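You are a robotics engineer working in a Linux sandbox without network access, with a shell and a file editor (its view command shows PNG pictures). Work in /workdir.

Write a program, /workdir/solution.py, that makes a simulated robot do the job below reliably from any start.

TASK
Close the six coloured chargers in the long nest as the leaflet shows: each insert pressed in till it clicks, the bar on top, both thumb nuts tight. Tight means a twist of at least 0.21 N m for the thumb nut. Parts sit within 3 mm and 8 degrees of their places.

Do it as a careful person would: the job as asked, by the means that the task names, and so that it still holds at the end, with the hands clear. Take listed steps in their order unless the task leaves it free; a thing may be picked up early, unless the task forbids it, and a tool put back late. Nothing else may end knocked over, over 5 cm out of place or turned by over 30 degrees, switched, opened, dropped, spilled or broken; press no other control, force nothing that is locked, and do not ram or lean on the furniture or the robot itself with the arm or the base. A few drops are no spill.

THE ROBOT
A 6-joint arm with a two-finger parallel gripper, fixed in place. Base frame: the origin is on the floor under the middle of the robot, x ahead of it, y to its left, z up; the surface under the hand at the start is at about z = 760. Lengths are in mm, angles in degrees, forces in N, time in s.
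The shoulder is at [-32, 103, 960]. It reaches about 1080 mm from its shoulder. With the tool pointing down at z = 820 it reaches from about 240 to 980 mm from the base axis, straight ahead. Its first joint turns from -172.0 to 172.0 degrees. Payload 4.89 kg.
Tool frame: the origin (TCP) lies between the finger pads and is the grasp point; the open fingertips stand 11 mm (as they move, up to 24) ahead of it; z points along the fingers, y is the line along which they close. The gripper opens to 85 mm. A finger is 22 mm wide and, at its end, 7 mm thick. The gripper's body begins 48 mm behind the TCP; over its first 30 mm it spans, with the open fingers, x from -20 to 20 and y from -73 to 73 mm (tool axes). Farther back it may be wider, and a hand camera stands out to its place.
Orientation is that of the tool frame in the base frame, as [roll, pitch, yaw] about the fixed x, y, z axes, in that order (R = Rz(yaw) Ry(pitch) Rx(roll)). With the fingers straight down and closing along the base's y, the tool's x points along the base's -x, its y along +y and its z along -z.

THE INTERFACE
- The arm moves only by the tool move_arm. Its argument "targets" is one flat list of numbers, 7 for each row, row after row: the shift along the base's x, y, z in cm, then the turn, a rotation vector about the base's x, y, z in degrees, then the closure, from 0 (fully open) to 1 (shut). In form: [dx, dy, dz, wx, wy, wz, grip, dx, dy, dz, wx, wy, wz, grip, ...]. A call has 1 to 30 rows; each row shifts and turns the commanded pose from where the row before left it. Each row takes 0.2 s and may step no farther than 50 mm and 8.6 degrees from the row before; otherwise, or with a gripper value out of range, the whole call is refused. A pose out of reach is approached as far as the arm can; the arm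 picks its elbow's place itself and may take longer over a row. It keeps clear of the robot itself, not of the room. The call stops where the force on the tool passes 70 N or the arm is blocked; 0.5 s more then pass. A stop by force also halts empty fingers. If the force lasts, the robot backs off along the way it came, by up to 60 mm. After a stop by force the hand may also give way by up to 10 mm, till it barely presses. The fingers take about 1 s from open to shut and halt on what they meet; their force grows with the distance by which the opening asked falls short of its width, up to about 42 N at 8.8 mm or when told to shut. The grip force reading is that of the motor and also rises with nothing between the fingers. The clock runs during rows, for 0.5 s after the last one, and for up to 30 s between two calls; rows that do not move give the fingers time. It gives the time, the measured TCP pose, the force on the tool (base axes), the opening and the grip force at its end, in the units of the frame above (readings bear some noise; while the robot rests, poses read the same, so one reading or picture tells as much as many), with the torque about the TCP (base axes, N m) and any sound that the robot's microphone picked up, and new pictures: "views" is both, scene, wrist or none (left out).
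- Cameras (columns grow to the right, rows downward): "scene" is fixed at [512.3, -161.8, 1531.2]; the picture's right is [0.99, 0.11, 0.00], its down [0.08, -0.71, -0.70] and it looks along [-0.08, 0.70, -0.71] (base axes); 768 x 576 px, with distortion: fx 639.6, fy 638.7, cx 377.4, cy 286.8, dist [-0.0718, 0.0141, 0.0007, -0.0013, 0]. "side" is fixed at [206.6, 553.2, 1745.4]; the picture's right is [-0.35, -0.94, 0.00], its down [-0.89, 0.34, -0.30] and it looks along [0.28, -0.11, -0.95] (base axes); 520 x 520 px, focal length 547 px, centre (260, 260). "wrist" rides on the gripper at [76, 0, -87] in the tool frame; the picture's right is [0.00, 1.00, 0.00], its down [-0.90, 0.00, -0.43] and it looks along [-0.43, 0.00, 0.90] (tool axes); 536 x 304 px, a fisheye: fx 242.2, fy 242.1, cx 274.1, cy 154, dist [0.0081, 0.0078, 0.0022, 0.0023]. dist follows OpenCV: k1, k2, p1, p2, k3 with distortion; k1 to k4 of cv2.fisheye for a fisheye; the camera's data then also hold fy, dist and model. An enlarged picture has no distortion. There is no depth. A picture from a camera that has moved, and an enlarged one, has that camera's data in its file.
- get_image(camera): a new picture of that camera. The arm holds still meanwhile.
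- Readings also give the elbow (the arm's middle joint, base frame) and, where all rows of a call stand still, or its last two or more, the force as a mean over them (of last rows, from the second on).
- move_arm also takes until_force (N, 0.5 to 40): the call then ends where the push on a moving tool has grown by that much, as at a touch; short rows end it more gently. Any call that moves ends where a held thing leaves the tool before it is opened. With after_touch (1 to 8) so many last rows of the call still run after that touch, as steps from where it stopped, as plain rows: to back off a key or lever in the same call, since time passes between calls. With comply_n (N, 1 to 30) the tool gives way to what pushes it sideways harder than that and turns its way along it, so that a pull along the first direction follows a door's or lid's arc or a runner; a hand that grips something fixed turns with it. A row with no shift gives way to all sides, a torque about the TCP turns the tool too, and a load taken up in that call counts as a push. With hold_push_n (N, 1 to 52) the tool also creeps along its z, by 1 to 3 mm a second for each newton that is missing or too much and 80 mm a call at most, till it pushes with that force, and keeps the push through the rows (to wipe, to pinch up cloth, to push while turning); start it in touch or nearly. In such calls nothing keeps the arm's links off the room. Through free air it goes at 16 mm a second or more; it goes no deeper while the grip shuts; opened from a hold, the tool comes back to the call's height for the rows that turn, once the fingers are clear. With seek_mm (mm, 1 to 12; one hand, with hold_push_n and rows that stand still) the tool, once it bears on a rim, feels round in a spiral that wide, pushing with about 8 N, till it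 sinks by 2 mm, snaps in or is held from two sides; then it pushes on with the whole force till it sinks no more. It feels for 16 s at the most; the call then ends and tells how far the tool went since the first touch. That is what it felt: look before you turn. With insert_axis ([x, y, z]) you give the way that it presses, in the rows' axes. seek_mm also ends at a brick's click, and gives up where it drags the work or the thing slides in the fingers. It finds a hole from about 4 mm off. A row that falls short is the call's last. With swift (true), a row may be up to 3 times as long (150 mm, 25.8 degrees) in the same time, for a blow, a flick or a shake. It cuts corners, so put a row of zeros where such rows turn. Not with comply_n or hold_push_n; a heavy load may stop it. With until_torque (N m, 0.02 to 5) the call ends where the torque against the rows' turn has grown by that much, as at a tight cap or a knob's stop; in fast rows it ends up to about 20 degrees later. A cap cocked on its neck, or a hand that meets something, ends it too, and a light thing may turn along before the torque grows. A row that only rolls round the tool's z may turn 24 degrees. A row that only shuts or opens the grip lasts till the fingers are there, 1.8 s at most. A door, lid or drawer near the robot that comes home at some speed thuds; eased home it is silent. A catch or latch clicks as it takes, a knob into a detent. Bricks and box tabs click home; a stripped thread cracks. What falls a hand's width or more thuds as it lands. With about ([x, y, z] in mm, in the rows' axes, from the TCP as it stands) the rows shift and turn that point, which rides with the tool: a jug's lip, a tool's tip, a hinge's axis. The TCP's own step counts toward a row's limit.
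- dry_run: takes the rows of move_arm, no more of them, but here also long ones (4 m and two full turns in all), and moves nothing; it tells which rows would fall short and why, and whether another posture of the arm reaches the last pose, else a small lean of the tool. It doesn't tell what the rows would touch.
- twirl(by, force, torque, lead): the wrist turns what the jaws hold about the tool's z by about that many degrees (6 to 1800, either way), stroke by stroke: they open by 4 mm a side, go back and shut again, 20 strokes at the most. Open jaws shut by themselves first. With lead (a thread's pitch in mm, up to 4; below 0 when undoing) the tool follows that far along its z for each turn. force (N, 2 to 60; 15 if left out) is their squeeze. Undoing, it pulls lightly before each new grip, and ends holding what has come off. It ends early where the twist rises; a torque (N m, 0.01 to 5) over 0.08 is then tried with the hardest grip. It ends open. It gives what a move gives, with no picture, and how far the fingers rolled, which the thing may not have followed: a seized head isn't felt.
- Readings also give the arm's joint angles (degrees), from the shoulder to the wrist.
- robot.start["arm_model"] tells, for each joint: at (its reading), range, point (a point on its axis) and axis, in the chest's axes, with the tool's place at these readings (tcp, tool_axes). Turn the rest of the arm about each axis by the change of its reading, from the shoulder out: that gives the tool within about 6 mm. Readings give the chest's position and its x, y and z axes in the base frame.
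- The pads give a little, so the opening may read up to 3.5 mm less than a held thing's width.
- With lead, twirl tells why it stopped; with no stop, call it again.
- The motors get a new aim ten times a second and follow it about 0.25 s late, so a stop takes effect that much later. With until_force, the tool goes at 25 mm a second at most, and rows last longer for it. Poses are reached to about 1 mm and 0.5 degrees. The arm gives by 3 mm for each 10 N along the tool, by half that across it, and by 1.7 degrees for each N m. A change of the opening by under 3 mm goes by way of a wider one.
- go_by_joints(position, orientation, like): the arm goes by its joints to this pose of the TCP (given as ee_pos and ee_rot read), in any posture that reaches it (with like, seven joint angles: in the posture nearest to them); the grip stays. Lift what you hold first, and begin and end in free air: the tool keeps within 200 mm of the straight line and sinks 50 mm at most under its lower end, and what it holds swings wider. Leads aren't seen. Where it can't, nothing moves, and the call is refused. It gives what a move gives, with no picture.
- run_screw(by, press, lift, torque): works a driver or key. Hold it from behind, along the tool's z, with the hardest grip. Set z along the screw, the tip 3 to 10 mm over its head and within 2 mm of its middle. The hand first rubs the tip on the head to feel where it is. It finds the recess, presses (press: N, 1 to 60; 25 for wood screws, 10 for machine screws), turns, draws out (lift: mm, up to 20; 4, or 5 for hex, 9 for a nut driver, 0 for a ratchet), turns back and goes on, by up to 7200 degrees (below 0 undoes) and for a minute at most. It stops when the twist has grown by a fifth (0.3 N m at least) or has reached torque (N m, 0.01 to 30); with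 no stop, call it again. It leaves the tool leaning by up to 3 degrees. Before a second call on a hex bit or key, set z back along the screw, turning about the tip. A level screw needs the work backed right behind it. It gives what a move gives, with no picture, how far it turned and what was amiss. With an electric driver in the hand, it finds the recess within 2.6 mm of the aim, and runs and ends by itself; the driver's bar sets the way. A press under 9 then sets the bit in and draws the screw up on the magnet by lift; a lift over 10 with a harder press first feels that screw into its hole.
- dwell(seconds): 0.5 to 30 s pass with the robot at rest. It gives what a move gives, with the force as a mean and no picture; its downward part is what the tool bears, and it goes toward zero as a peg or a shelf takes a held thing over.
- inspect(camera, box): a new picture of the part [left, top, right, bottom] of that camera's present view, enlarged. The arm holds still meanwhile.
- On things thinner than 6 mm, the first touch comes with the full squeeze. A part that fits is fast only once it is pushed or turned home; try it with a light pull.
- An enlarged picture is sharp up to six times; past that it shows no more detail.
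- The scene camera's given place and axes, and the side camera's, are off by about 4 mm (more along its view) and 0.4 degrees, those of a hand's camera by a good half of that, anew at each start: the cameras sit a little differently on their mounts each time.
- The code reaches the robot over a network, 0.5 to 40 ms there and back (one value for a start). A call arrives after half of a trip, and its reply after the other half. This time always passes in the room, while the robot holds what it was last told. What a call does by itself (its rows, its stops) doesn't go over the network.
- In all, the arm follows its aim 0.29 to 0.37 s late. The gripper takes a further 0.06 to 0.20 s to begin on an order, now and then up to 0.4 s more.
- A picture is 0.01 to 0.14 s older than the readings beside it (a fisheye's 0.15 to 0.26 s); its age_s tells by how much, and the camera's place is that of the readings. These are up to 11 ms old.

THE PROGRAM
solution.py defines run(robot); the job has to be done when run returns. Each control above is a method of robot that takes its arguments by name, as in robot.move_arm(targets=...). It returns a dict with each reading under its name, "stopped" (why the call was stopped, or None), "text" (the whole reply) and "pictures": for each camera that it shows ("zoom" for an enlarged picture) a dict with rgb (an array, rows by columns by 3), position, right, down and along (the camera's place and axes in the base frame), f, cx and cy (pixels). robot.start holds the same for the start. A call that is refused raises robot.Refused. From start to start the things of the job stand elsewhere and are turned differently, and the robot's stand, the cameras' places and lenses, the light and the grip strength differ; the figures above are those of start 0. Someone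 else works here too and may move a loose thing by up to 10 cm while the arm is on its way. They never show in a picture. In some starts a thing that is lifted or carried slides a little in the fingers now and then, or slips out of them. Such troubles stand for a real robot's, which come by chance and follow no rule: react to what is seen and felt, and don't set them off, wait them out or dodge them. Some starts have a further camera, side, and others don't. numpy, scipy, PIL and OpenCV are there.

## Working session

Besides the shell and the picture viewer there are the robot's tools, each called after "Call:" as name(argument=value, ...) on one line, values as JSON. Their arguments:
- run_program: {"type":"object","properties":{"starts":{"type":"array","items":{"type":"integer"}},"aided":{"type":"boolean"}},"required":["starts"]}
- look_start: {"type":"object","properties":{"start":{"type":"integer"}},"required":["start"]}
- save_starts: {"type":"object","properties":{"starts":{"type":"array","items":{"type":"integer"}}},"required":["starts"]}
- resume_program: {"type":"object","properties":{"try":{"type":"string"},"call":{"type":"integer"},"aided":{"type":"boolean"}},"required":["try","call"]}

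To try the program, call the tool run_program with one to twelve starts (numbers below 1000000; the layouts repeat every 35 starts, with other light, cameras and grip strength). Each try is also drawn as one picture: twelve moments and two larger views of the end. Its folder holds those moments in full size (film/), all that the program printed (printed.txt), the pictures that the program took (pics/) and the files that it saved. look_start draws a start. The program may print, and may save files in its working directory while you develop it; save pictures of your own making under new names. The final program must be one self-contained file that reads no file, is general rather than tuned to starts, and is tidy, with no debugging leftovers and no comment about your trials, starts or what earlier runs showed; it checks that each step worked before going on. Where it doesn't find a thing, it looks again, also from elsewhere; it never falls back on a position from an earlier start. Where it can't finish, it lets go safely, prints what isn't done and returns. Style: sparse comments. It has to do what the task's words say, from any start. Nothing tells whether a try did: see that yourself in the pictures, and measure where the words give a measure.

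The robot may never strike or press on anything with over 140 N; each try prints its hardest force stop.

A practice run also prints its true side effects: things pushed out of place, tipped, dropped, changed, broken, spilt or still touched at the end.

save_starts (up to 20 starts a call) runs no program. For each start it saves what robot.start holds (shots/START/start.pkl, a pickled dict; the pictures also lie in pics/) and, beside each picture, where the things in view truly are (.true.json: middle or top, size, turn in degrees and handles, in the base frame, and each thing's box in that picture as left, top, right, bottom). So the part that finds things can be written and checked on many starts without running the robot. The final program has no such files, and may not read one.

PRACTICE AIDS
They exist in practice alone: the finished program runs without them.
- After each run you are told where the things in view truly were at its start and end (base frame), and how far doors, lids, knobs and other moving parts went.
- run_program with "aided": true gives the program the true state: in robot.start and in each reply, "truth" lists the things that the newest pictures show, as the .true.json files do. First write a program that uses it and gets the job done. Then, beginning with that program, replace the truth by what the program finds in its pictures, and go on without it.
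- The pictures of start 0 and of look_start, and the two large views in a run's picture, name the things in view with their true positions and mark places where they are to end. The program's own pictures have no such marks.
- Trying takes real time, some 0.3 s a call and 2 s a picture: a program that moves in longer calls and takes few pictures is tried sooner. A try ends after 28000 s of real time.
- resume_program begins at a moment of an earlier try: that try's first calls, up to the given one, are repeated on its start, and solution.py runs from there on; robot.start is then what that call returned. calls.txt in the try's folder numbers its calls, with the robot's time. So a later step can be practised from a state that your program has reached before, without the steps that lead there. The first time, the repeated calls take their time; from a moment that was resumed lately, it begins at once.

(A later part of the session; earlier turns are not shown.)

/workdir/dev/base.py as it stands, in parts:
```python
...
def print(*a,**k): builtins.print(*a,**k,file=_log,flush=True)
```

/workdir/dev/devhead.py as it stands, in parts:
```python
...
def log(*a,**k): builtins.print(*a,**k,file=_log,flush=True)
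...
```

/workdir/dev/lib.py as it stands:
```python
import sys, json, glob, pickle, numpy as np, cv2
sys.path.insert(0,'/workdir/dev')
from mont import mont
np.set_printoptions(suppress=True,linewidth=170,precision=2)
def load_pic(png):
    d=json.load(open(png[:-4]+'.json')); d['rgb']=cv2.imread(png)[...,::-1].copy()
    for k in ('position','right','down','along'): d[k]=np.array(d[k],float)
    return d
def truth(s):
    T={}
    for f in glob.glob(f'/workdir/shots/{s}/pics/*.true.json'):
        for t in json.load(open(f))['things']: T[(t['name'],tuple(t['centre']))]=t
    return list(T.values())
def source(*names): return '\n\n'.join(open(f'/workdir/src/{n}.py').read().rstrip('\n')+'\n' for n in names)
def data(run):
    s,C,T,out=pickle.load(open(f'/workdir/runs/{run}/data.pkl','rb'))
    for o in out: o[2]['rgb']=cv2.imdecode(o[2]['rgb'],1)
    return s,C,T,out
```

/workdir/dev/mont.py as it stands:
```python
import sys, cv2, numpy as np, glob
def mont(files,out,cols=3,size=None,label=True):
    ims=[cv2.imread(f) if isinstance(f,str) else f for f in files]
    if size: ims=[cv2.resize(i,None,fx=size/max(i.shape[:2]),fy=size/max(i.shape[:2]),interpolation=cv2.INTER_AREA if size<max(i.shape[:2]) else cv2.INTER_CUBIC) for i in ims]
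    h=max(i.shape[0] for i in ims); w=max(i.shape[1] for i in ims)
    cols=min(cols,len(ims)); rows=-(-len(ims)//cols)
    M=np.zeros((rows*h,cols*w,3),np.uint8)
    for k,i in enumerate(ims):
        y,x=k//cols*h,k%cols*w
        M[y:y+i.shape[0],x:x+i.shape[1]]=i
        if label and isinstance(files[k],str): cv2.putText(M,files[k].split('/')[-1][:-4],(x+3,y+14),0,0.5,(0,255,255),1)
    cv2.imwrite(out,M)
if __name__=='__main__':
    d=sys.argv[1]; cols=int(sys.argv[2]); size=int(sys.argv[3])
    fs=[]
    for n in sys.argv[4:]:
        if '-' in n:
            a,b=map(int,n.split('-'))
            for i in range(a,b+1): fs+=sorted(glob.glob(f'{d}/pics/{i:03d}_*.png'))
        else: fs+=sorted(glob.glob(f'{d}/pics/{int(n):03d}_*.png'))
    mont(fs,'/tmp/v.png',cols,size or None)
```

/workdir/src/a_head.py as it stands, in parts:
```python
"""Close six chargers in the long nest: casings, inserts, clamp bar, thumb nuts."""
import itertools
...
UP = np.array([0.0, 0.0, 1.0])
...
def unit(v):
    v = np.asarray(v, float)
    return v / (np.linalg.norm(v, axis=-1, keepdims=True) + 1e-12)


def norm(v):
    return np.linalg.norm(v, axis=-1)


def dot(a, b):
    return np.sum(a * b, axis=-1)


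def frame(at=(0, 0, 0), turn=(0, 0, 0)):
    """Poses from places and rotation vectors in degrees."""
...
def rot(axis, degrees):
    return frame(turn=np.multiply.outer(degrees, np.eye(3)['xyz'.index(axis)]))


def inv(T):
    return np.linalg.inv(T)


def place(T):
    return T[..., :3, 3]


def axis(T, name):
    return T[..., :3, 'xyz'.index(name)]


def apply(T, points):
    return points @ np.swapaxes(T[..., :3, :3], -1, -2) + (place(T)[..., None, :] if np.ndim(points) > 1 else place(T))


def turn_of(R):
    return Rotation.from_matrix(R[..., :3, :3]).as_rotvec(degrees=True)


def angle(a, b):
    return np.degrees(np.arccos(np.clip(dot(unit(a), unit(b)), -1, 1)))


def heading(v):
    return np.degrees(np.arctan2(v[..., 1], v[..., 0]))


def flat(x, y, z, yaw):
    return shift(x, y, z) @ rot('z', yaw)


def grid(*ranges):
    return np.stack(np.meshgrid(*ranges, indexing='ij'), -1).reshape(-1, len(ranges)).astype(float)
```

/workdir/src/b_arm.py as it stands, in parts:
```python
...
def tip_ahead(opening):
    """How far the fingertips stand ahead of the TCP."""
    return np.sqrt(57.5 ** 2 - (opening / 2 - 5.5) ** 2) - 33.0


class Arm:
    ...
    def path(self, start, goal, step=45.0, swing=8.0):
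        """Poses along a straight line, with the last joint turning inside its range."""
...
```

View /tmp/v.png

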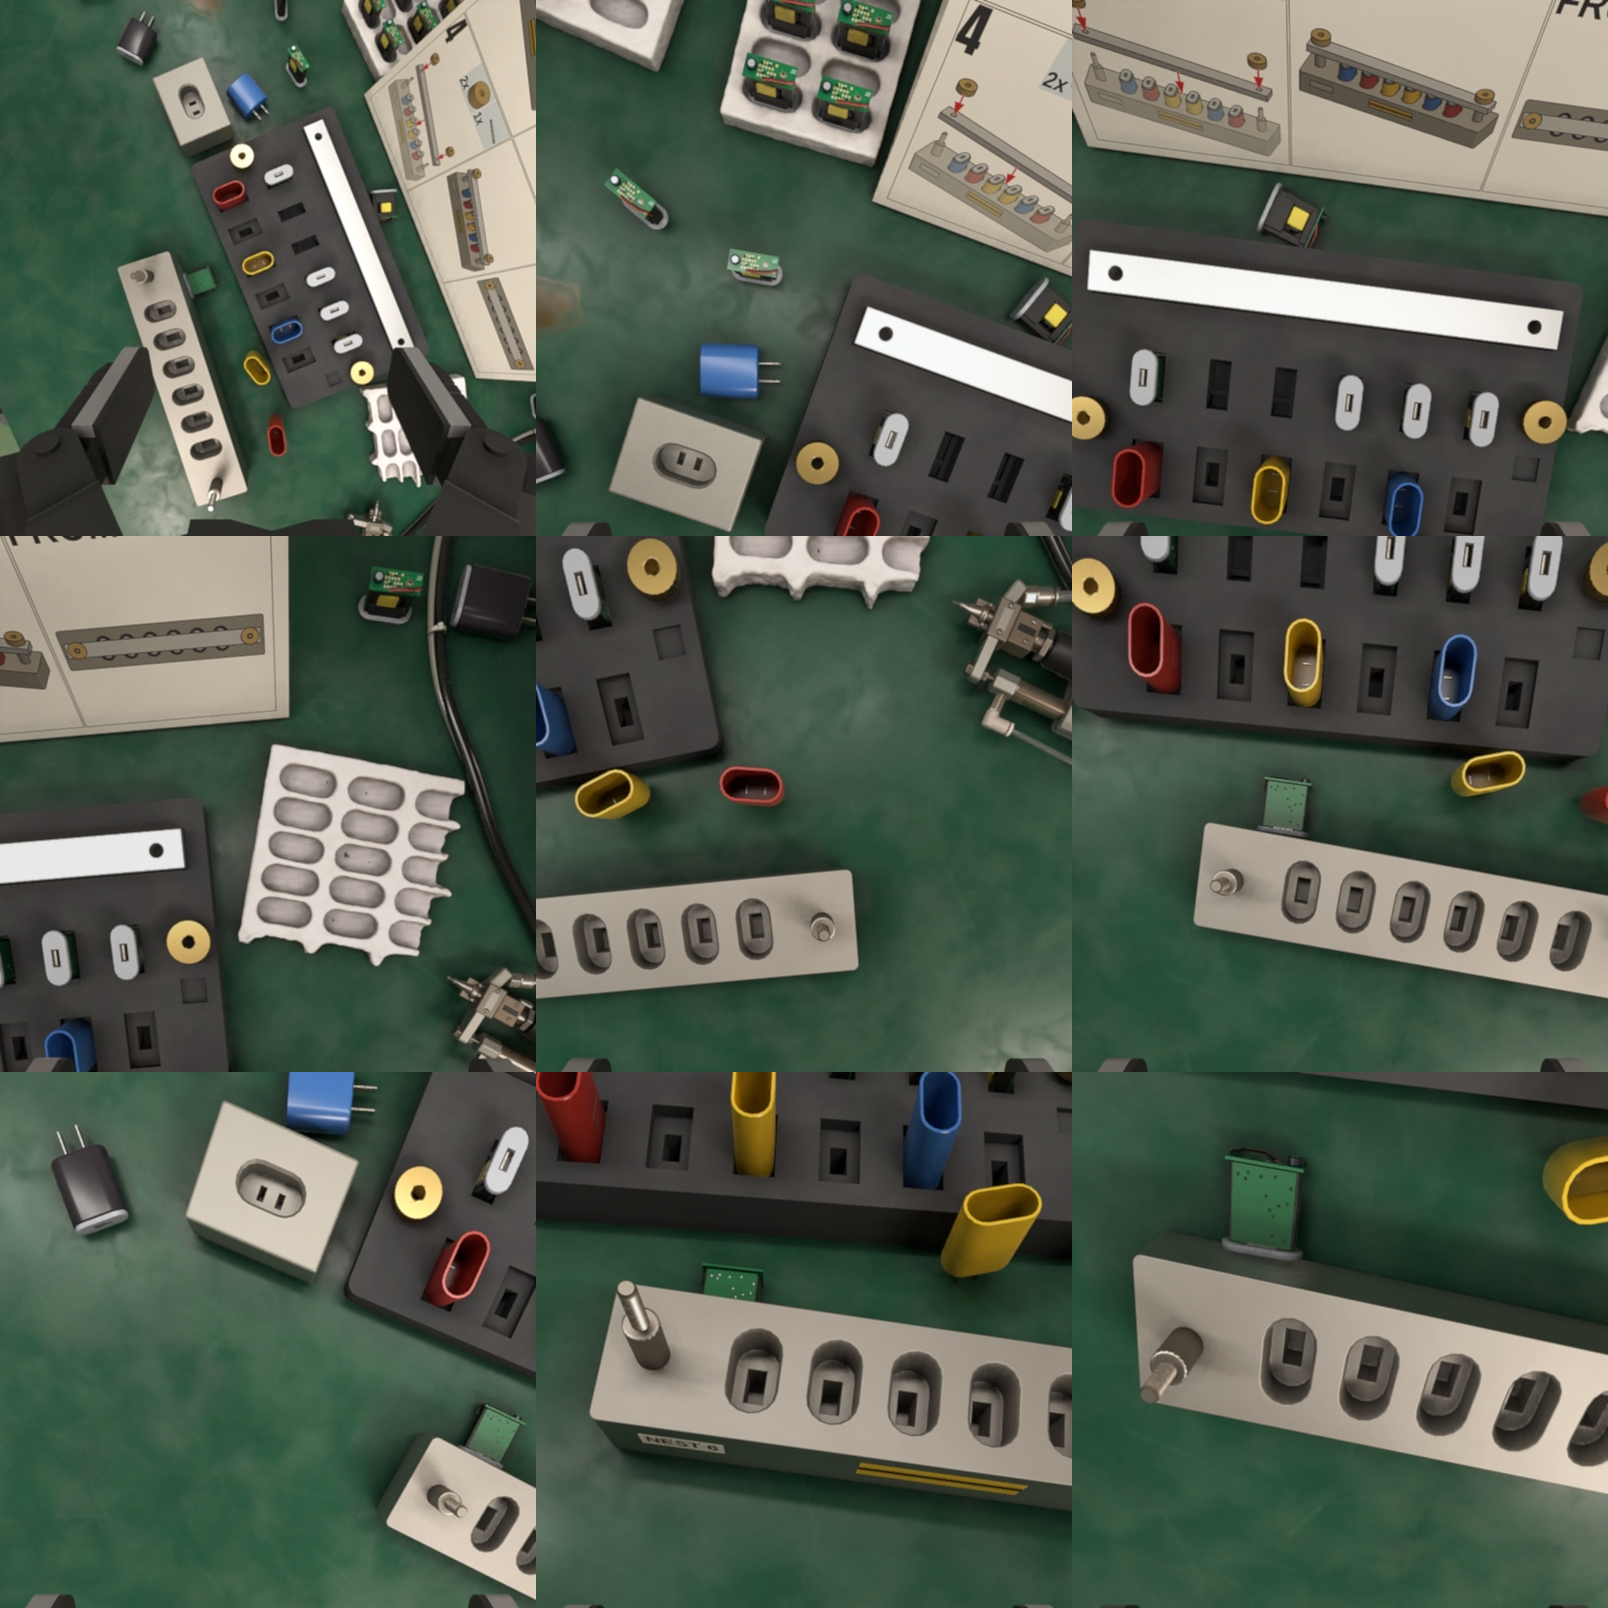

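```bash
cd /workdir; cat > src/c_view.py <<'E'
# ---------------------------------------------------------------- shapes

TINTS = {'pale': (190, 190, 195), 'dark': (55, 55, 55), 'green': (45, 115, 70), 'brass': (200, 165, 85),
         'red': (165, 45, 40), 'yellow': (200, 165, 35), 'blue': (45, 90, 170)}
TONES = list(TINTS)
LOG_TINTS = np.log(np.array(list(TINTS.values())) + 10.0)
BRIGHTER = unit([1, 1, 1])
AGAINST_ANY = unit(LOG_TINTS - LOG_TINTS.mean(1, keepdims=True))
AGAINST_ANY[:4] = BRIGHTER, unit([0, -1, -0.5]), unit([-0.3, 1, 0.2]), unit([1, 0.7, 0])


def rounded(length, width, radius=0.0, at=(0, 0), facets=6):
    """Corners of a rounded rectangle, anticlockwise."""
    corners = []
    for k, sign in enumerate(((1, 1), (-1, 1), (-1, -1), (1, -1))):
        t = np.radians(90 * k + np.linspace(0, 90, facets + 1))
        corners += list(np.multiply(sign, [length / 2 - radius, width / 2 - radius])
                        + radius * np.stack([np.cos(t), np.sin(t)], 1))
    corners = np.array(corners)
    return corners[norm(corners - np.roll(corners, 1, 0)) > 1e-6] + at


def lifted(xy, z):
    return np.c_[xy, np.broadcast_to(z, len(xy))]


def box_planes(low, high, T=np.eye(4)):
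    return np.c_[np.r_[np.eye(3), -np.eye(3)], np.r_[-np.array(high), low]] @ inv(T)


def blocked(planes, points, eye):
    """Which points a convex body hides from the eye."""
    near, far = points @ planes[:, :3].T + planes[:, 3] + 0.2, planes[:, :3] @ eye + planes[:, 3] + 0.2
    crossing = near / (near - far + 1e-9)
    enter = np.where(near > 0, np.where(far > 0, 2, crossing), 0).max(1)
    return enter < np.where((far > 0) & (near <= 0), crossing, 1).min(1)


class Shape:
    """Convex blocks, with sample points on their edges and coloured faces."""

    def __init__(self, name, pitch=2.0):
        self.name, self.pitch = name, pitch
        self.blocks, self.corners = [], np.zeros((0, 3))
        self.edges, self.spots = np.zeros((0, 21)), np.zeros((0, 7))

    def add_edge(self, points, along, face, out, other, tones, sharp, T):
        """An edge between a face and the other one that lies beyond it, towards `out`."""
        one, two = (TONES.index(tone) for tone in tones)
        change = unit(LOG_TINTS[one] - LOG_TINTS[two]) if one != two else BRIGHTER
        columns = [apply(T, points)] + [np.asarray(v, float) @ T[:3, :3].T for v in (along, face, out, other)]
        columns += [change, [one, two, sharp]]
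        self.edges = np.r_[self.edges, np.hstack([np.broadcast_to(c, points.shape) for c in columns])]

    def add_spots(self, points, normal, tone, T):
        normal = np.broadcast_to(np.asarray(normal) @ T[:3, :3].T, points.shape)
        self.spots = np.r_[self.spots, np.c_[apply(T, points), normal, np.full(len(points), TONES.index(tone))]]

    def around(self, outline):
        steps = np.roll(outline, -1, 0) - outline
        ends = np.cumsum(norm(steps))
        count = max(8, int(ends[-1] / self.pitch))
        s = (np.arange(count) + 0.5) / count * ends[-1]
        k = np.searchsorted(ends, s)
        along = lifted(unit(steps[k]), 0)
        return outline[k] + steps[k] - along[:, :2] * (ends[k] - s)[:, None], along, np.cross(along, UP)

    def within(self, outline, margin=1.0):
        low, high = outline.min(0) + margin, outline.max(0) - margin
        step = min(1.7 * self.pitch, np.sqrt(np.prod(high - low) / 12))
        points = grid(*(np.linspace(a, b, max(2, int((b - a) / step) + 1)) for a, b in zip(low, high)))
        contour = outline.astype(np.float32)
        return points[[cv2.pointPolygonTest(contour, tuple(p), True) > margin - 0.01 for p in points]]

    def prism(self, outline, bottom, top, tone, side=None, T=np.eye(4), sharp=True):
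        side = side or tone
        xy, along, out = self.around(outline)
        for z, face in ((top, UP), (bottom, -UP)):
            self.add_edge(lifted(xy, z), along, face, out, out, (tone, side), sharp, T)
            self.add_spots(lifted(self.within(outline), z), face, tone, T)
        normals = np.cross(lifted(unit(np.roll(outline, -1, 0) - outline), 0), UP)
        levels = np.linspace(bottom, top, 2 * max(1, int((top - bottom) / self.pitch)) + 1)[1::2]
        for corner, before, after in zip(outline, np.roll(normals, 1, 0), normals):
            self.add_edge(lifted([corner] * len(levels), levels), UP, before, np.cross(UP, before), after,
                          (side, side), False, T)
        for z in levels[::2]:
            self.add_spots(lifted(xy[::2], z), out[::2], side, T)
        walls = np.c_[normals, -dot(normals[:, :2], outline)]
        self.blocks.append(np.r_[walls, [[0, 0, 1, -top], [0, 0, -1, bottom]]] @ inv(T))
        self.corners = np.r_[self.corners, apply(T, np.r_[lifted(outline, bottom), lifted(outline, top)])]
        return self

    def patch(self, outline, z, tone, ground, T=np.eye(4), filled=True):
        """A flat mark or opening on a face."""
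        xy, along, out = self.around(outline)
        self.add_edge(lifted(xy, z), along, UP, -out, UP, (ground, tone), True, T)
        contour, local = outline.astype(np.float32), apply(inv(T), self.spots[:, :3])
        self.spots = self.spots[[abs(p[2] - z) > 0.5 or cv2.pointPolygonTest(contour, tuple(p[:2]), True) < -0.8
                                 for p in local]]
        if filled:
            self.add_spots(lifted(self.within(outline), z), UP, tone, T)
        return self

    @property
    def middle(self):
        return (self.corners.min(0) + self.corners.max(0)) / 2

    def contours(self, eye):
        """Edges that show from the eye: point, direction, way out, expected change of colour inwards."""
        point, along, face, out, other, change, (one, two, sharp) = (*np.split(self.edges[:, :18], 6, 1),
                                                                     self.edges[:, 18:].astype(int).T)
        sight = unit(eye - point)
        first, second = dot(face, sight) > 0, dot(other, sight) > 0
        crease = first & second
        wide = np.minimum(dot(face, sight), dot(other, sight)) > 0.15
        keep = np.where(crease, (sharp > 0) & wide, first | second)
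        keep |= crease & ~wide & (sharp > 0) & (dot(face, sight) > 0.3)
        change = np.where((crease & wide)[:, None], change, AGAINST_ANY[np.where(first, one, two)])
        keep[keep] = ~self.hides(point[keep], eye)
        return point[keep], along[keep], np.where(first[:, None], out, face)[keep], change[keep]

    def faces(self, eye):
        point, normal, tone = self.spots[:, :3], self.spots[:, 3:6], self.spots[:, 6].astype(int)
        keep = dot(normal, unit(eye - point)) > 0.25
        keep[keep] = ~self.hides(point[keep], eye)
        return point[keep], tone[keep]

    def hides(self, points, eye):
        return np.any([blocked(planes, points, eye) for planes in self.blocks], 0)


def casing_shape(colour):
    shape = Shape(colour + ' casing').prism(rounded(39.3, 20.4, 10.2), -38, 0, colour)
    shape.edges = shape.edges[shape.edges[:, 2] > -36]
    shape.corners = np.r_[shape.corners, lifted(rounded(14, 6), -57)]
    return shape.patch(rounded(36.3, 17.5, 8.75), 0, colour, colour)


def insert_shape():
    """Origin on the cap; the yellow transformer faces +y, the green board -y."""
    shape = Shape('insert').prism(rounded(37.3, 16.4, 8.2), -3, 0, 'pale', sharp=False)
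    shape.patch(rounded(12.5, 5), 0, 'dark', 'pale', filled=False)
    shape.prism(rounded(29.4, 13), -34, -3, 'dark', sharp=False).prism(rounded(32, 14), -35.3, -34, 'green', sharp=False)
    shape.patch(rounded(12.6, 11.3, at=(-1.8, 22)), 6.5, 'yellow', 'dark', rot('x', -90))
    shape.patch(rounded(26.5, 29.5, at=(0, -18.7)), 6.5, 'green', 'dark', rot('x', 90))
    shape.corners = np.r_[shape.corners, [[-11, 0, -39.5]]]
    return shape


def nut_shape():
    return Shape('thumb nut').prism(rounded(29.7, 29.7, 14.85), -16, 0, 'brass').patch(
        rounded(8.8, 8.8, 4.4), 0, 'dark', 'brass', filled=False)


def bar_shape():
    shape = Shape('bar', 3.0).prism(rounded(320, 26), -12, 0, 'pale')
    for x in (-STUD, STUD):
        shape.patch(rounded(10, 10, 5, (x, 0)), 0, 'dark', 'pale', filled=False)
    return shape


def nest_shape():
    shape = Shape('nest', 4.0).prism(rounded(330, 70, 4, facets=2), -NEST_HEIGHT, 0, 'pale', 'dark')
    shape.edges, shape.spots = shape.edges[shape.edges[:, 2] > -1], shape.spots[shape.spots[:, 2] > -1]
    for x in POCKETS:
        shape.patch(rounded(24.5, 43.3, 12.25, (x, 0)), 0, 'pale', 'pale', filled=False)
    for x in (-STUD, STUD):
        shape.blocks += [box_planes((x - 9, -9, 0), (x + 9, 9, 28)), box_planes((x - 5, -5, 0), (x + 5, 5, 52))]
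    return shape


def tray_shape():
    shape = Shape('tray', 8.0).prism(rounded(350, 200, 10, facets=2), -TRAY_HEIGHT, 0, 'dark')
    for x in 46 * (np.arange(6) - 2.5):
        shape.patch(rounded(15, 34, at=(x, 0)), 0, 'dark', 'dark', filled=False)
        shape.patch(rounded(22, 41, at=(x, -66)), 0, 'dark', 'dark', filled=False)
    return shape


NEST_HEIGHT, TRAY_HEIGHT, STUD, STUD_HEIGHT = 42.0, 28.0, 142.0, 51.0
POCKETS = 38.0 * (np.arange(6) - 2.5)
ORDER = ('blue', 'red', 'yellow', 'yellow', 'blue', 'red')
CASINGS = {colour: casing_shape(colour) for colour in ORDER}
INSERT, NUT, BAR, NEST, TRAY = insert_shape(), nut_shape(), bar_shape(), nest_shape(), tray_shape()


class Thing:
    def __init__(self, shape, pose):
        self.shape, self.pose = shape, pose

    @property
    def middle(self):
        return apply(self.pose, self.shape.middle)

    def hides(self, points, eye):
        back = inv(self.pose)
        return self.shape.hides(apply(back, points), apply(back, eye))


def finger_boxes(opening):
    tip, gap = tip_ahead(opening), opening / 2
    boxes = [((-11, gap, tip - 38), (11, gap + 7, tip)), ((-9, gap, tip - 38), (9, gap + 13, tip - 6)),
             ((-14, gap + 1, tip - 60), (14, gap + 27, tip - 38)), ((-20, 0, -95), (20, 60 + gap / 3, -52))]
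    return boxes + [((low[0], -high[1], low[2]), (high[0], -low[1], high[2])) for low, high in boxes]


# ---------------------------------------------------------------- pictures

HAND_CAMERA = frame([76, 0, -87]) @ rot('y', -25.5) @ rot('z', 90)


class Mount:
    """A camera's error of place, shared by its pictures."""

    def __init__(self):
        self.error = np.eye(4)


def ramp(x, low, high):
    return np.clip((x - low) / (high - low), 0, 1)


def likeness(rgb):
    """How well colours pass for each of the tones."""
    r, g, b = np.moveaxis(np.log(rgb + 10.0), -1, 0)
    light = rgb.max(-1)
    grey = ramp(np.maximum(np.abs(r - g), np.abs(g - b)), 0.4, 0.2)
    golden = ramp(r - g, -0.25, -0.1) * ramp(r - g, 0.55, 0.35)
    glare = 0.7 * ramp(rgb[..., :2].min(-1), 225, 245)
    return np.stack([grey * ramp(light, 60, 130), ramp(g - r, 0.45, 0.2) * ramp(r - b, 0.5, 0.3) * ramp(light, 160, 110),
                     ramp(g - r, 0.1, 0.3) * ramp(g - b, -0.05, 0.08),
                     np.maximum(golden * ramp(r - b, 0.25, 0.45), glare), ramp(r - g, 0.3, 0.55),
                     np.maximum(golden * ramp(g - b, 0.25, 0.6), 0.5 * glare),
                     ramp(b - r, 0.25, 0.5) * ramp(b - g, 0.05, 0.2)], -1)


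class View:
    def __init__(self, picture, mount, tool=None, opening=0.0):
        self.rgb, self.mount = picture['rgb'], mount
        self.fingers = [box_planes(np.subtract(low, 1), np.add(high, 1), tool) for low, high in finger_boxes(opening)
                        if tool is not None]
        u, _, vt = np.linalg.svd(np.stack([picture['right'], picture['down'], picture['along']], 1))
        self.given = frame(picture['position'])
        self.given[:3, :3] = u @ vt
        self.focal = np.array([picture['f'], picture.get('fy', picture['f'])])
        self.centre = np.array([picture['cx'], picture['cy']])
        self.model, self.dist = picture.get('model'), picture.get('dist')
        self.size = np.array(self.rgb.shape[1::-1])

    @property
    def camera(self):
        return self.given @ self.mount.error

    def pixels(self, local):
        xy = local[..., :2] / np.maximum(local[..., 2:], 1.0)
        if self.model == 'fisheye':
            r = norm(xy)[..., None] + 1e-9
            t = np.arctan(r)
            xy = xy / r * t * (1 + sum(k * t ** (2 * i + 2) for i, k in enumerate(self.dist)))
        elif self.model:
            r2 = np.minimum(dot(xy, xy), 2.0)[..., None]
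            xy = xy * (1 + self.dist[0] * r2 + self.dist[1] * r2 ** 2)
        return xy * self.focal + self.centre

    def project(self, points):
        camera = self.camera
        return self.pixels((points - place(camera)) @ camera[:3, :3])

    def scale(self, point):
        """Pixels per mm."""
        return self.focal[0] / norm(point - place(self.camera))

    def holds(self, points, border=3):
        uv = self.project(points)
        return np.all((uv > border) & (uv < self.size - 1 - border), -1)

    def shows(self, points, others=()):
        seen, eye = self.holds(points), place(self.camera)
        for planes in self.fingers:
            seen[seen] = ~blocked(planes, points[seen], eye)
        for thing in others:
            seen[seen] = ~thing.hides(points[seen], eye)
        return seen

    def colours(self, uv):
        uv = np.asarray(uv, np.float32)
        return cv2.remap(self.rgb, uv[..., 0], uv[..., 1], cv2.INTER_LINEAR,
                         borderMode=cv2.BORDER_REPLICATE).astype(np.float32)
E
cat > src/d_fit.py <<'E'
# ---------------------------------------------------------------- fitting shapes to pictures

PROFILE = np.linspace(-1, 1, 41)


def edge_strength(step, change):
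    """Steps of log colour, weighed against the expected change."""
    size = np.maximum(dot(step, change), 0.3 * norm(step))
    return size ** 2 / (size ** 2 + 0.2 ** 2)


def neighbours(thing, others):
    """The things that can stand in front of this one."""
    def radius(t):
        return norm(t.shape.corners - t.shape.middle).max()
    return [t for t in others if t is not thing and norm(t.middle - thing.middle) < radius(t) + radius(thing) + 25]


def trace(thing, view, others, reach):
    """The thing's visible edges, and the picture's edge strength across each, out to `reach` mm."""
    points, along, out, change = thing.shape.contours(apply(inv(thing.pose), place(view.camera)))
    points, along, out = apply(thing.pose, points), along @ thing.pose[:3, :3].T, out @ thing.pose[:3, :3].T
    seen = view.shows(points, others) & (norm(np.cross(along, unit(points - place(view.camera)))) > 0.25)
    if seen.sum() < 6:
        return None
    points, along, out, change = points[seen], along[seen], out[seen], change[seen]
    uv, scale = view.project(points), view.scale(points.mean(0))
    along = unit(view.project(points + 0.1 * along) - uv)
    across = along[:, ::-1] * [1, -1]
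    across *= np.where(dot(across, view.project(points + 0.1 * out) - uv) > 0, 1, -1)[:, None]
    step = reach * scale * (PROFILE[1] - PROFILE[0])
    span = max(1, int(round(1.8 / step)))
    offsets = step * np.arange(-(len(PROFILE) // 2) - span, len(PROFILE) // 2 + span + 1)
    line = uv[:, None] + offsets[:, None] * across[:, None]
    rgb = (view.colours(line + 0.8 * along[:, None]) + view.colours(line - 0.8 * along[:, None])) / 2
    slope = norm(ndimage.gaussian_filter1d(rgb, max(0.6, 0.7 / step), axis=1, order=1, mode='nearest')) + 1e-3
    crest = (slope / ndimage.maximum_filter1d(slope, 2 * span + 1, axis=1))[:, span:-span] ** 4
    logs = np.log(rgb + 10)
    return points, across / scale, crest * edge_strength(logs[:, :-2 * span] - logs[:, 2 * span:], change[:, None]), scale


def motions(points, basis):
    """How points move for small shifts (mm) and turns (degrees) of a frame."""
    axes = basis[:3, :3].T[:, None]
    return np.concatenate([np.broadcast_to(axes, (3, *points.shape)), np.radians(np.cross(axes, points - place(basis)))])


def best_sample(strength, weight, slopes, reach, spread, rounds=4, count=400):
    """A wide random search for the small motion that puts the most edges on edges."""
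    random = np.random.default_rng(0)
    rows, centre, width = np.arange(len(strength)), np.zeros(len(spread)), spread
    for blur in np.geomspace(3, 1, rounds):
        soft = np.pad(ndimage.gaussian_filter1d(ndimage.maximum_filter1d(strength, int(blur) | 1, axis=1), blur, axis=1)
                      * weight[:, None], ((0, 0), (1, 1)), mode='mean')
        tries = centre + width * random.standard_normal((count, len(spread)))
        tries[0] = centre
        index = np.clip((tries @ slopes.T / reach + 1) * (len(PROFILE) // 2) + 1.5, 0, len(PROFILE) + 1).astype(int)
        merit = soft[rows, index].sum(1) / weight.sum() - 0.002 * np.sum((tries / spread) ** 2, 1)
        best = tries[np.argsort(-merit)[:count // 25]]
        centre, width = best[:4].mean(0), 1.2 * best.std(0)
    return centre


def fit(thing, views, others=(), spread=(2, 2, 2, 3, 3, 3), basis=None, reaches=(4.0, 2.0), mount=None):
    """Moves the thing until its edges lie on those in the views; can also correct the camera's mount."""
    basis = frame(thing.middle) if basis is None else basis
    spread = np.r_[spread, [2.5, 2.5, 2.5, 0.3, 0.3, 0.3] if mount else []] + 1e-3
    others, moved = neighbours(thing, others), np.zeros(len(spread))
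    for level, reach in enumerate(reaches):
        strength, weight, slopes = [], [], []
        for view in views:
            traced = trace(thing, view, others, reach)
            if traced:
                points, across, values, scale = traced
                moves = motions(points, basis)
                if mount:
                    moves = np.r_[moves, -motions(points, view.camera) * (view.mount is mount)]
                slopes.append(dot(view.project(points + 0.1 * moves) - view.project(points), across).T / 0.1)
                strength.append(values)
                weight.append(np.full(len(points), min(scale, 5.0)))
        if not strength:
            break
        strength, weight, slopes = np.concatenate(strength), np.concatenate(weight), np.concatenate(slopes)
        change = best_sample(strength, weight, slopes, reach, spread) if level == 0 else np.zeros(len(spread))
        for width in reach * np.geomspace(0.2, 0.1, 6):
            gap = reach * PROFILE - (slopes @ change)[:, None]
            pull = strength ** 2 * np.exp(-0.5 * (gap / width) ** 2)
            trust = 0.1 * weight ** 2 * pull.max(1)
            target = (pull * gap).sum(1) / (pull.sum(1) + 1e-6)
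            change += np.linalg.solve(slopes.T @ (trust[:, None] * slopes) + np.diag(spread ** -2.0),
                                      slopes.T @ (trust * target) - (moved + change) / spread ** 2)
        moved += change
        thing.pose = basis @ frame(change[:3], change[3:6]) @ inv(basis) @ thing.pose
        if mount:
            mount.error = mount.error @ frame(change[6:9], change[9:])
    return thing


def agreement(thing, views, others=()):
    """Shares of the thing's visible edges and colours that the views bear out."""
    others = neighbours(thing, others)
    edges, tones = np.zeros(2), np.zeros((len(TONES), 2))
    for view in views:
        scale = view.scale(thing.middle)
        traced = trace(thing, view, others, 2 * (0.25 + 0.9 / scale))
        if not traced:
            continue
        edges += scale * np.array([traced[2][:, np.abs(PROFILE) <= 0.5].max(1).sum(), len(traced[2])])
        points, tone = thing.shape.faces(apply(inv(thing.pose), place(view.camera)))
        points = apply(thing.pose, points)
        seen = view.shows(points, others)
        if seen.any():
            alike = likeness(view.colours(view.project(points[seen])[None])[0])[np.arange(seen.sum()), tone[seen]]
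            np.add.at(tones, tone[seen], scale * np.c_[alike, np.ones(len(alike))])
    weight = np.sqrt(tones[:, 1])
    return edges[0] / (edges[1] + 10), weight @ (tones[:, 0] / (tones[:, 1] + 1e-6)) / (weight.sum() + 1e-6)


def rating(thing, views, others=()):
    edges, colours = agreement(thing, views, others)
    return edges * colours


class Plan:
    """A picture redrawn as seen from above on a level plane, for matching top views of shapes."""

    def __init__(self, view, centre, half, cell):
        self.view, self.centre, self.cell = view, centre, cell
        self.count = int(half / cell)
        steps = cell * np.arange(-self.count, self.count + 1)
        points = centre + lifted(grid(steps, steps), 0)
        size = (len(steps), len(steps))
        blur = 0.4 * cell * view.scale(centre)
        uv = view.project(points).reshape(*size, 2).astype(np.float32)
        rgb = cv2.remap(cv2.GaussianBlur(view.rgb, (0, 0), blur), uv[..., 0], uv[..., 1], cv2.INTER_LINEAR,
                        borderMode=cv2.BORDER_REPLICATE).astype(np.float32)
        self.valid = view.holds(points).reshape(size)
        self.tones = likeness(rgb)
        self.slopes = np.stack(np.gradient(np.log(rgb + 10), axis=(0, 1))) * 2.5
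        self.layers = {}

    def layer(self, key):
        if key not in self.layers:
            if isinstance(key, int):
                values = self.tones[..., key]
            else:
                turn = np.radians(22.5 * key[0])
                inwards = -(np.cos(turn) * self.slopes[0] + np.sin(turn) * self.slopes[1]) @ np.float32(key[1:])
                sideways = (np.sin(turn) * self.slopes[0] - np.cos(turn) * self.slopes[1]) @ np.float32(key[1:])
                size = np.maximum(inwards - 1.5 * np.abs(sideways), 0) ** 2
                values = cv2.dilate(np.float32(size / (size + 0.15 ** 2)), np.ones((3, 3), np.uint8))
            values = np.pad(np.where(self.valid, values * 100, 20).astype(np.uint16), 80, constant_values=20)
            self.layers[key] = [[values[i::2, j::2].copy() for j in (0, 1)] for i in (0, 1)]
        return self.layers[key]

    def tally(self, points, keys):
        total = np.zeros((self.count, self.count), np.uint16)
        for (i, j), key in zip(np.rint(points[:, :2] / self.cell).astype(int) + 80, keys):
            total += self.layer(key)[i % 2][j % 2][i // 2:i // 2 + self.count, j // 2:j // 2 + self.count]
        return total / np.float32(100 * len(points))

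    def matches(self, shape, rest, yaws, count, least):
        """Likely poses of a shape that rests as given, with its top in this plane."""
        eye = apply(inv(rest), 1e4 * UP)
        (points, _, out, change), (spots, tone) = shape.contours(eye), shape.faces(eye)
        top = apply(rest, shape.corners)[:, 2].max()
        middle = np.r_[apply(rest, shape.middle)[:2], top]
        some, few = slice(None, None, len(points) // 60 + 1), slice(None, None, len(spots) // 30 + 1)
        best, best_yaw = np.zeros((2, self.count, self.count), np.float32)
        for yaw in yaws:
            T = rot('z', yaw) @ frame(-middle) @ rest
            sectors = np.rint(heading(out[some] @ T[:3, :3].T) / 22.5).astype(int) % 16
            score = self.tally(apply(T, points[some]), [(s, *c) for s, c in zip(sectors, change[some].round(2))])
            score *= self.tally(apply(T, spots[few]), tone[few].tolist())
            best_yaw[score > best] = yaw
            best = np.maximum(best, score)
        peaks = np.argwhere((best == ndimage.maximum_filter(best, 7)) & (best > least))
        peaks = sorted(map(tuple, peaks), key=lambda p: -best[p])[:count]
        return [(best[p], frame(self.centre + self.cell * np.r_[2 * np.array(p) - self.count, 0])
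                 @ rot('z', best_yaw[p]) @ frame(-middle) @ rest) for p in peaks]
E
cat >> dev/lib.py <<'E'
def overlay(thing,view,others=(),img=None,col=(255,0,255),k=1):
    import builtins
    G=sys._getframe(1).f_globals
    img=cv2.resize(view.rgb[...,::-1],None,fx=k,fy=k,interpolation=cv2.INTER_CUBIC) if img is None else img
    p=thing.shape.contours(G['apply'](G['inv'](thing.pose),G['place'](view.camera)))[0]
    p=G['apply'](thing.pose,p); p=p[view.shows(p,G['neighbours'](thing,others))]
    for u in view.project(p): cv2.circle(img,tuple(np.rint(((u+.5)*k-.5)*8).astype(int)),9,col,-1,cv2.LINE_AA,3)
    return img
E
cat > /tmp/a1.py <<'E'
import sys,time; sys.path.insert(0,'dev')
from lib import *
t0=time.time(); exec(source('a_head','b_arm','c_view','d_fit')); print('load',time.time()-t0,[(s.name,len(s.edges),len(s.spots)) for s in (INSERT,NUT,BAR,NEST,TRAY,CASINGS['red'])])
for r in (1,2,4,5,6,8,12,13,15,18):
    s,C,T,out=data(f'015_start{r}'); m=Mount(); V=[(o[0],View(o[2],m,o[3],o[4])) for o in out]
    t=[t for t in T if 'nest' in t['name']][0]
    nest=Thing(NEST,flat(*t['centre'][:2],802,t['yaw'])); W=[v for n,v in V if n in('nest','tile','over')]
    t0=time.time(); fit(nest,W,spread=(3,3,2,.2,.2,1),reaches=(6,3,1.5,1.5),mount=m)
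    print(r,place(nest.pose),turn_of(nest.pose),t['centre'],t['yaw'],place(m.error),turn_of(m.error),np.array(agreement(nest,W)),'%.1fs'%(time.time()-t0))
    pickle.dump((m.error,nest.pose),open(f'/tmp/cal{r}.pkl','wb'))
    print('     ',[ (place(fit(Thing(NEST,nest.pose),[v],spread=(2,2,0,0,0,1)).pose)-place(nest.pose))[:2].round(2).tolist() for n,v in V if n=='nest'])
mont([overlay(nest,v) for n,v in V if n=='nest'],'/tmp/v.png',2)
E
python3 /tmp/a1.py
```

```text
load 0.5452048778533936 [('insert', 454, 456), ('thumb nut', 297, 181), ('bar', 496, 856), ('nest', 366, 395), ('tray', 468, 848), ('red casing', 564, 335)]
1 [491.98 376.64 800.97] [  0.05  -0.   138.22] [492.0, 376.0, 806.0] 138.0 [2.43 1.96 0.16] [-0.14  0.16  0.14] [0.96 1.  ] 0.5s
      [[0.0, 0.07], [0.01, -0.1], [0.14, -0.03], [-0.33, 0.29]]
2 [553.85 357.06 801.09] [  0.03  -0.02 116.43] [554.0, 357.0, 806.0] 116.0 [-0.68 -0.69  0.08] [ 0.    0.11 -0.03] [0.97 1.  ] 0.4s
      [[0.05, 0.19], [-0.02, 0.04], [-0.01, -0.01], [-0.01, -0.2]]
4 [526.84 472.55 800.82] [ -0.01  -0.   -32.78] [527.0, 472.0, 806.0] -33.0 [-0.8   1.82  0.78] [ 0.14  0.09 -0.12] [0.97 1.  ] 0.4s
      [[-0.08, -0.03], [0.06, -0.03], [0.05, 0.05], [0.07, 0.07]]
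5 [488.04 420.23 801.3 ] [  0.    -0.02 -46.89] [489.0, 420.0, 806.0] -47.0 [-0.25  2.21 -2.03] [ 0.12 -0.01  0.06] [0.96 1.  ] 0.4s
      [[-0.08, -0.01], [0.07, -0.03], [0.01, 0.01], [-0.53, 0.62]]
6 [561.22 189.03 801.25] [  0.04  -0.01 113.37] [561.0, 189.0, 806.0] 113.0 [ 0.76  1.25 -6.48] [-0.25 -0.05 -0.09] [0.97 1.  ] 0.4s
      [[-0.05, 0.06], [0.09, -0.01], [-0.05, -0.07], [-0.02, 0.1]]
8 [414.22 467.78 800.77] [  0.05   0.03 -47.39] [414.0, 468.0, 806.0] -47.0 [-0.64  3.58 -2.16] [ 0.11 -0.23  0.15] [0.97 1.  ] 0.5s
      [[0.13, 0.1], [0.06, -0.13], [-0.04, 0.03], [-0.24, 0.08]]
12 [478.4  441.06 800.66] [  0.01   0.02 -50.7 ] [479.0, 441.0, 806.0] -51.0 [-1.06 -1.25  0.48] [-0.05  0.04  0.05] [0.97 1.  ] 0.4s
      [[-0.03, 0.09], [0.04, -0.03], [0.12, -0.13], [-0.08, -0.05]]
13 [451.91 377.86 800.84] [ -0.01   0.   -55.07] [452.0, 377.0, 806.0] -55.0 [0.09 1.72 2.63] [-0.09  0.2  -0.09] [0.95 1.  ] 0.4s
      [[-0.16, 0.06], [0.16, -0.22], [0.03, 0.04], [0.03, 0.1]]
15 [588.23 444.69 800.57] [ -0.01  -0.05 -50.16] [588.0, 445.0, 806.0] -50.0 [ 0.24  0.43 -1.9 ] [ 0.14 -0.03  0.01] [0.97 1.  ] 0.4s
      [[0.05, -0.18], [0.09, 0.12], [-0.1, 0.02], [0.01, 0.13]]
18 [642.67 416.73 801.15] [  0.03   0.   -40.32] [643.0, 416.0, 806.0] -40.0 [ 1.93 -0.47 -5.18] [ 0.06  0.1  -0.05] [0.97 1.  ] 0.4s
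      [[0.04, -0.03], [-0.14, -0.06], [0.36, -0.13], [-0.09, 0.1]]
```

```bash
cd /workdir; sed -i 's/^NEST_HEIGHT, TRAY_HEIGHT, STUD, STUD_HEIGHT = .*/NEST_HEIGHT, TRAY_HEIGHT, STUD, STUD_HEIGHT = 41.0, 28.0, 142.0, 51.0/' src/c_view.py
cat > src/e_find.py <<'E'
# ---------------------------------------------------------------- finding things

HALF_TURN, FULL_TURN = np.arange(0, 180, 10), np.arange(0, 360, 10)
UPRIGHT = np.eye(4)


def ways_to_rest(shape):
    """Attitude, yaws to try, and the height of the top over the bench for a part on bench, tray or nest."""
    if shape is INSERT:
        return [(UPRIGHT, HALF_TURN, (38, 49, 68))] + [(rot('x', turn), FULL_TURN, (16.5, 44.5, 57.5)) for turn in (87, -87)]
    if shape is NUT:
        return [(UPRIGHT, [0], (16, 42, 57))]
    return [(UPRIGHT, HALF_TURN, (57, 62, 65)), (rot('x', 90), FULL_TURN, (20.4, 48.4, 61.4))]


def on_level(view, point, z):
    eye = place(view.camera)
    return eye + (point - eye) * (z - eye[2]) / (point[2] - eye[2])


def aimed_at(view, z):
    camera = view.camera
    return on_level(view, apply(camera, np.r_[(view.size / 2 - view.centre) / view.focal, 1]), z)


def covers(thing, point, margin=0.0):
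    local, corners = apply(inv(thing.pose), point)[..., :2], thing.shape.corners[:, :2]
    return np.all((local > corners.min(0) - margin) & (local < corners.max(0) + margin), -1)


def find_large(shape, height, views, half, others=()):
    """The best match for the tray, the nest or the bar, with its rating."""
    cell = 2.5 if shape is BAR else 3.5
    yaws = np.arange(0, 360 if shape is TRAY else 180, 2.5)
    found = []
    for view in views:
        plan = Plan(view, aimed_at(view, height), half, cell)
        for _, pose in plan.matches(shape, UPRIGHT, yaws, 3, 0.1):
            thing = fit(Thing(shape, pose), [view], others, (6, 6, 0, 0, 0, 1.5), reaches=(14, 7))
            found.append((rating(thing, [view], others), thing))
    return max(found, key=lambda f: f[0], default=(0.0, None))


def better_flip(thing, views, others):
    turned = Thing(thing.shape, thing.pose @ rot('z', 180))
    return max((thing, turned), key=lambda t: rating(t, views, others))


def find_parts(shapes, views, bench, tray, nest, others):
    """Candidates for the loose parts, best first, as (rating, thing)."""
    guesses = []
    for view in views:
        half = 0.55 * view.size[0] / view.scale(aimed_at(view, bench))
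        plans = [Plan(view, aimed_at(view, bench + height), half, 1.0) for height in (17, 48)]
        for shape in shapes:
            for rest, yaws, tops in ways_to_rest(shape):
                plan = plans[rest is UPRIGHT]
                for score, pose in plan.matches(shape, rest, yaws, 8 if rest is UPRIGHT else 4, 0.3):
                    top = np.r_[apply(pose, shape.middle)[:2], plan.centre[2]]
                    for support, height in enumerate(tops):
                        at = on_level(view, top, bench + height)
                        if support == (2 if covers(nest, at, -3) else 1 if covers(tray, at, -6) else 0):
                            guesses.append((score, Thing(shape, frame(at - top) @ pose)))
    found, tried = [], []
    for _, thing in sorted(guesses, key=lambda g: -g[0]):
        if any(t.shape is thing.shape and norm(t.middle - thing.middle) < 7
               and (thing.shape is NUT or angle(axis(t.pose, 'z'), axis(thing.pose, 'z')) < 25) for t in tried):
            continue
        tried.append(Thing(thing.shape, thing.pose))
        near = [view for view in views if view.holds(thing.middle, -10)]
        standing = thing.shape is INSERT and axis(thing.pose, 'z')[2] > 0.5
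        tilt = 12 if standing else 3
        fit(thing, near, others, (2, 2, 2, tilt, tilt, 0 if thing.shape is NUT else 4), frame(place(thing.pose)) if standing
            else None, (5, 3))
        if standing:
            thing = better_flip(thing, near, others)
        found.append((rating(thing, near, others), thing))
    kept = []
    for score, thing in sorted(found, key=lambda f: -f[0]):
        if score > 0.25 and all(norm(thing.middle - t.middle) > 17 for _, t in kept):
            kept.append((score, thing))
    return kept
E
cat > /tmp/a2.py <<'E'
import sys,time; sys.path.insert(0,'dev')
from lib import *
exec(source('a_head','b_arm','c_view','d_fit','e_find'))
for r in map(int,sys.argv[1:]):
    s,C,T,out=data(f'015_start{r}'); m=Mount(); m.error,N=pickle.load(open(f'/tmp/cal{r}.pkl','rb')); V=[(o[0],View(o[2],m,o[3],o[4])) for o in out]
    nest=Thing(NEST,N); W=[v for n,v in V if n in('tile',)]; t0=time.time()
    sc=View(pickle.load(open(f'shots/{r}/start.pkl','rb'))['pictures']['scene'],Mount())
    q0,t1=find_large(TRAY,788,[sc],550); q,tray=find_large(TRAY,788,[V[0][1]],350); q2,n2=find_large(NEST,801,[V[0][1]],350);  q3,bar=find_large(BAR,798,[V[0][1]],350)
    fit(tray,W,spread=(3,3,2,0,0,1)); fit(bar,W,spread=(3,3,2,1,.5,1))
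    print(r,'tray %.2f %.2f'%(q0,q),place(t1.pose)-place(tray.pose),place(tray.pose)-np.r_[C,0],'%.1f %.1f'%(heading(axis(t1.pose,'x')),heading(axis(tray.pose,'x'))),'nest %.2f'%q2,place(n2.pose)-place(N),'bar %.2f'%q3,place(bar.pose),'%.1fs'%(time.time()-t0)); t0=time.time()
    F=find_parts([*CASINGS.values(),INSERT,NUT],W,760,tray,nest,[tray,nest]); used=set(); good=[]; bad=[]
    for q,t in F:
        k=min(range(len(T)),key=lambda k:norm(t.middle-T[k]['centre'])+1e3*(t.shape.name not in T[k]['name'])); e=t.middle-T[k]['centre']
        if norm(e)<8: used.add(k); good.append((q,t,e,T[k]))
        else: bad.append('%s %.2f %s'%(t.shape.name,q,apply(inv(tray.pose),t.middle).round()))
    print('   %.1fs'%(time.time()-t0),'good',' '.join('%s%.2f'%(t.shape.name[0],q)+('' if norm(e)<2.2 else str(e.round(1)))+('' if abs(angle(axis(t.pose,'z'),UP)-tt['tilt'])<7 else '<%d/%d>'%(angle(axis(t.pose,'z'),UP),tt['tilt'])) for q,t,e,tt in good))
    print('   bad',bad[:5],'MISSED',[(t['name'],t['centre'],t['tilt']) for k,t in enumerate(T) if k not in used and t['name'][-3:] not in('bar','est')])
    pickle.dump((tray.pose,bar.pose,[(t.shape.name,t.pose) for q,t,e,tt in good]),open(f'/tmp/parts{r}.pkl','wb'))
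E
python3 /tmp/a2.py 1 2 4 5 6 8 12 13 15 18
```

```text
1 tray 0.39 0.48 [-12.97  -6.23   0.64] [  0.7    0.04 787.36] -44.9 -45.0 nest 0.93 [0.08 0.27 0.03] bar 0.39 [628.45 612.16 797.98] 1.5s
   21.8s good i0.88 y0.88 i0.85 b0.83 i0.79[2.3 0.2 0. ] y0.79 i0.79 i0.75[ 2.2 -0.2 -0.5] r0.74 t0.70 r0.69 b0.63 t0.56 i0.40
   bad ['insert 0.55 [ -31. -187.   21.]', 'insert 0.47 [-240.   79.   -9.]', 'insert 0.42 [   3. -184.   21.]', 'insert 0.38 [-172.  170.   -9.]', 'insert 0.35 [-331.   96.   -9.]'] MISSED []
2 tray 0.58 0.50 [-1.67  3.32  0.49] [  0.16   0.13 787.51] -45.6 -45.0 nest 0.92 [-0.08 -0.49 -0.09] bar 0.76 [695.09 593.45 797.15] 1.4s
   21.8s good i0.90 y0.87 r0.85 b0.85 t0.83 t0.81 b0.80 y0.73 r0.70 i0.69[-1.9 -3.1 -1.3]<8/19> i0.63 i0.47 i0.47 i0.42
   bad ['insert 0.49 [-241.   80.   -9.]', 'insert 0.40 [-332.   96.   -9.]', 'insert 0.38 [  14. -184.   21.]', 'insert 0.35 [ 211. -258.   21.]', 'insert 0.34 [215.  28.  -9.]'] MISSED []
4 tray 0.62 0.48 [-3.47 -2.95  0.92] [ -0.46  -0.05 787.08] -45.2 -45.1 nest 0.93 [-0.46  0.44  0.18] bar 0.70 [695.18 664.04 797.22] 1.4s
   21.0s good y0.90 r0.88 b0.83 t0.81 b0.79 i0.75 y0.73 i0.72 r0.71 i0.69[ 3.   2.8 -0.5] t0.61 i0.52[ 1.1 -7.5  0.3]<7/26> i0.50 i0.42
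   bad ['insert 0.46 [  33. -182.   21.]', 'insert 0.38 [-241.   80.   -9.]', 'insert 0.33 [246. 100.  -9.]', 'insert 0.32 [-275.  242.  -19.]', 'insert 0.31 [ -34. -199.   21.]'] MISSED []
5 tray 0.34 0.48 [-32.65  21.77   0.36] [ -0.5   -0.03 787.64] -44.0 -44.2 nest 0.93 [ 0.65 -0.26 -0.3 ] bar 0.71 [648.93 620.88 797.45] 1.4s
   21.2s good y0.91 i0.90 i0.90 b0.85 i0.83 y0.82 b0.81 r0.71 r0.66 t0.61 i0.55 t0.50 i0.47 i0.44
   bad ['insert 0.60 [-238.   96.  -10.]', 'insert 0.46 [ -29. -188.   21.]', 'insert 0.43 [   7. -190.   21.]', 'insert 0.42 [-321.  111.   -9.]', 'insert 0.32 [ -58. -159.   21.]'] MISSED []
6 tray 0.53 0.45 [-3.07 -5.06  0.78] [  0.13  -0.11 787.22] -44.8 -45.0 nest 0.94 [-0.35  0.26 -0.25] bar 0.69 [765.71 381.02 797.2 ] 1.4s
   22.8s good i0.90 y0.90 r0.87 b0.86 i0.83 y0.80 b0.79 t0.79 i0.72 r0.71 t0.68 i0.50 i0.45 i0.42
   bad ['insert 0.51 [-241.   81.   -9.]', 'insert 0.40 [  10. -217.   21.]', 'insert 0.38 [-333.   96.   -9.]', 'insert 0.34 [217.  27.  -9.]', 'insert 0.32 [-108. -180.   21.]'] MISSED []
8 tray 0.57 0.49 [-3.68 -1.31  0.87] [  0.34  -0.92 787.13] -45.3 -45.0 nest 0.93 [0.07 0.04 0.23] bar 0.71 [624.28 663.84 796.79] 1.4s
   21.0s good b0.87 y0.83 r0.82 b0.80 y0.80 i0.76 t0.76 r0.73 i0.71[ 1.9 -1.1 -0.5] t0.70 i0.57 i0.48 i0.48 i0.47
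   bad ['insert 0.66 [-241.   80.   -9.]', 'insert 0.42 [  11. -217.   21.]', 'insert 0.38 [-169. -229.   21.]', 'insert 0.37 [-331.   96.   -9.]', 'insert 0.36 [-222.  259.   -8.]'] MISSED []
12 tray 0.57 0.47 [3.95 1.67 1.02] [ -0.8   -0.61 786.98] -45.3 -45.0 nest 0.93 [0.14 0.07 0.34] bar 0.75 [730.62 557.98 797.14] 1.4s
   21.1s good y0.89 i0.87 b0.85 r0.85 b0.81 y0.74 i0.72 r0.70 t0.69 t0.63 i0.55 i0.55[-0.7  1.5 -5.7] i0.48 i0.40[-2.7 -1.6  0.3]
   bad ['insert 0.44 [-241.   81.   -9.]', 'insert 0.42 [-190. -185.   21.]', 'insert 0.37 [234. 168.  -8.]', 'insert 0.36 [-172.  167.   -9.]', 'insert 0.36 [-332.   97.   -9.]'] MISSED []
13 tray 0.56 0.49 [-1.82  4.11  0.96] [  0.31   0.29 787.04] -45.1 -45.0 nest 0.93 [-0.64 -2.18  0.16] bar 0.72 [624.53 593.8  797.45] 1.3s
   19.9s good b0.84 y0.83 y0.81 t0.79 t0.75 i0.71[ 2.2  0.4 -0.9] r0.70 i0.68[2.2 0.4 0.4] b0.64 i0.61 r0.57 i0.52[0.5 2.2 0.2] i0.45 i0.38
   bad ['insert 0.52 [-240.   80.   -9.]', 'insert 0.44 [  13. -203.   21.]', 'thumb nut 0.41 [  69. -110.  -19.]', 'insert 0.41 [ -23. -195.   21.]', 'insert 0.34 [-332.   96.   -9.]'] MISSED []
15 tray 0.53 0.48 [-6.25  4.62  0.73] [  0.62  -0.47 787.27] -45.1 -45.1 nest 0.93 [-0.33  0.59  0.43] bar 0.69 [730.64 699.21 796.96] 1.3s
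   20.2s good r0.88 t0.85 i0.82 b0.81 y0.79 i0.77 t0.75 i0.75 i0.71 y0.68 b0.65 r0.62 i0.53 i0.40
   bad ['thumb nut 0.45 [  99. -115.  -19.]', 'insert 0.34 [229.  64.  -9.]', 'insert 0.32 [-224.  239.  -20.]', 'insert 0.30 [-207.  174.   -9.]', 'insert 0.26 [  56. -208.   21.]'] MISSED []
18 tray 0.50 0.45 [ 9.77 12.68  0.44] [ -0.46  -0.26 787.56] -44.6 -45.0 nest 0.93 [ 0.78 -1.34 -0.15] bar 0.75 [801.23 628.51 797.31] 1.4s
   19.6s good y0.90 i0.89 i0.85 t0.82 b0.82 b0.79 i0.78 r0.73 r0.70 t0.69 y0.67 i0.63 i0.56 i0.52
   bad ['insert 0.44 [  19. -196.   21.]', 'insert 0.38 [-219.  215.   -9.]', 'insert 0.36 [-240.   80.   -9.]', 'insert 0.30 [-208.  174.   -9.]', 'insert 0.29 [  54. -194.   21.]'] MISSED []
```

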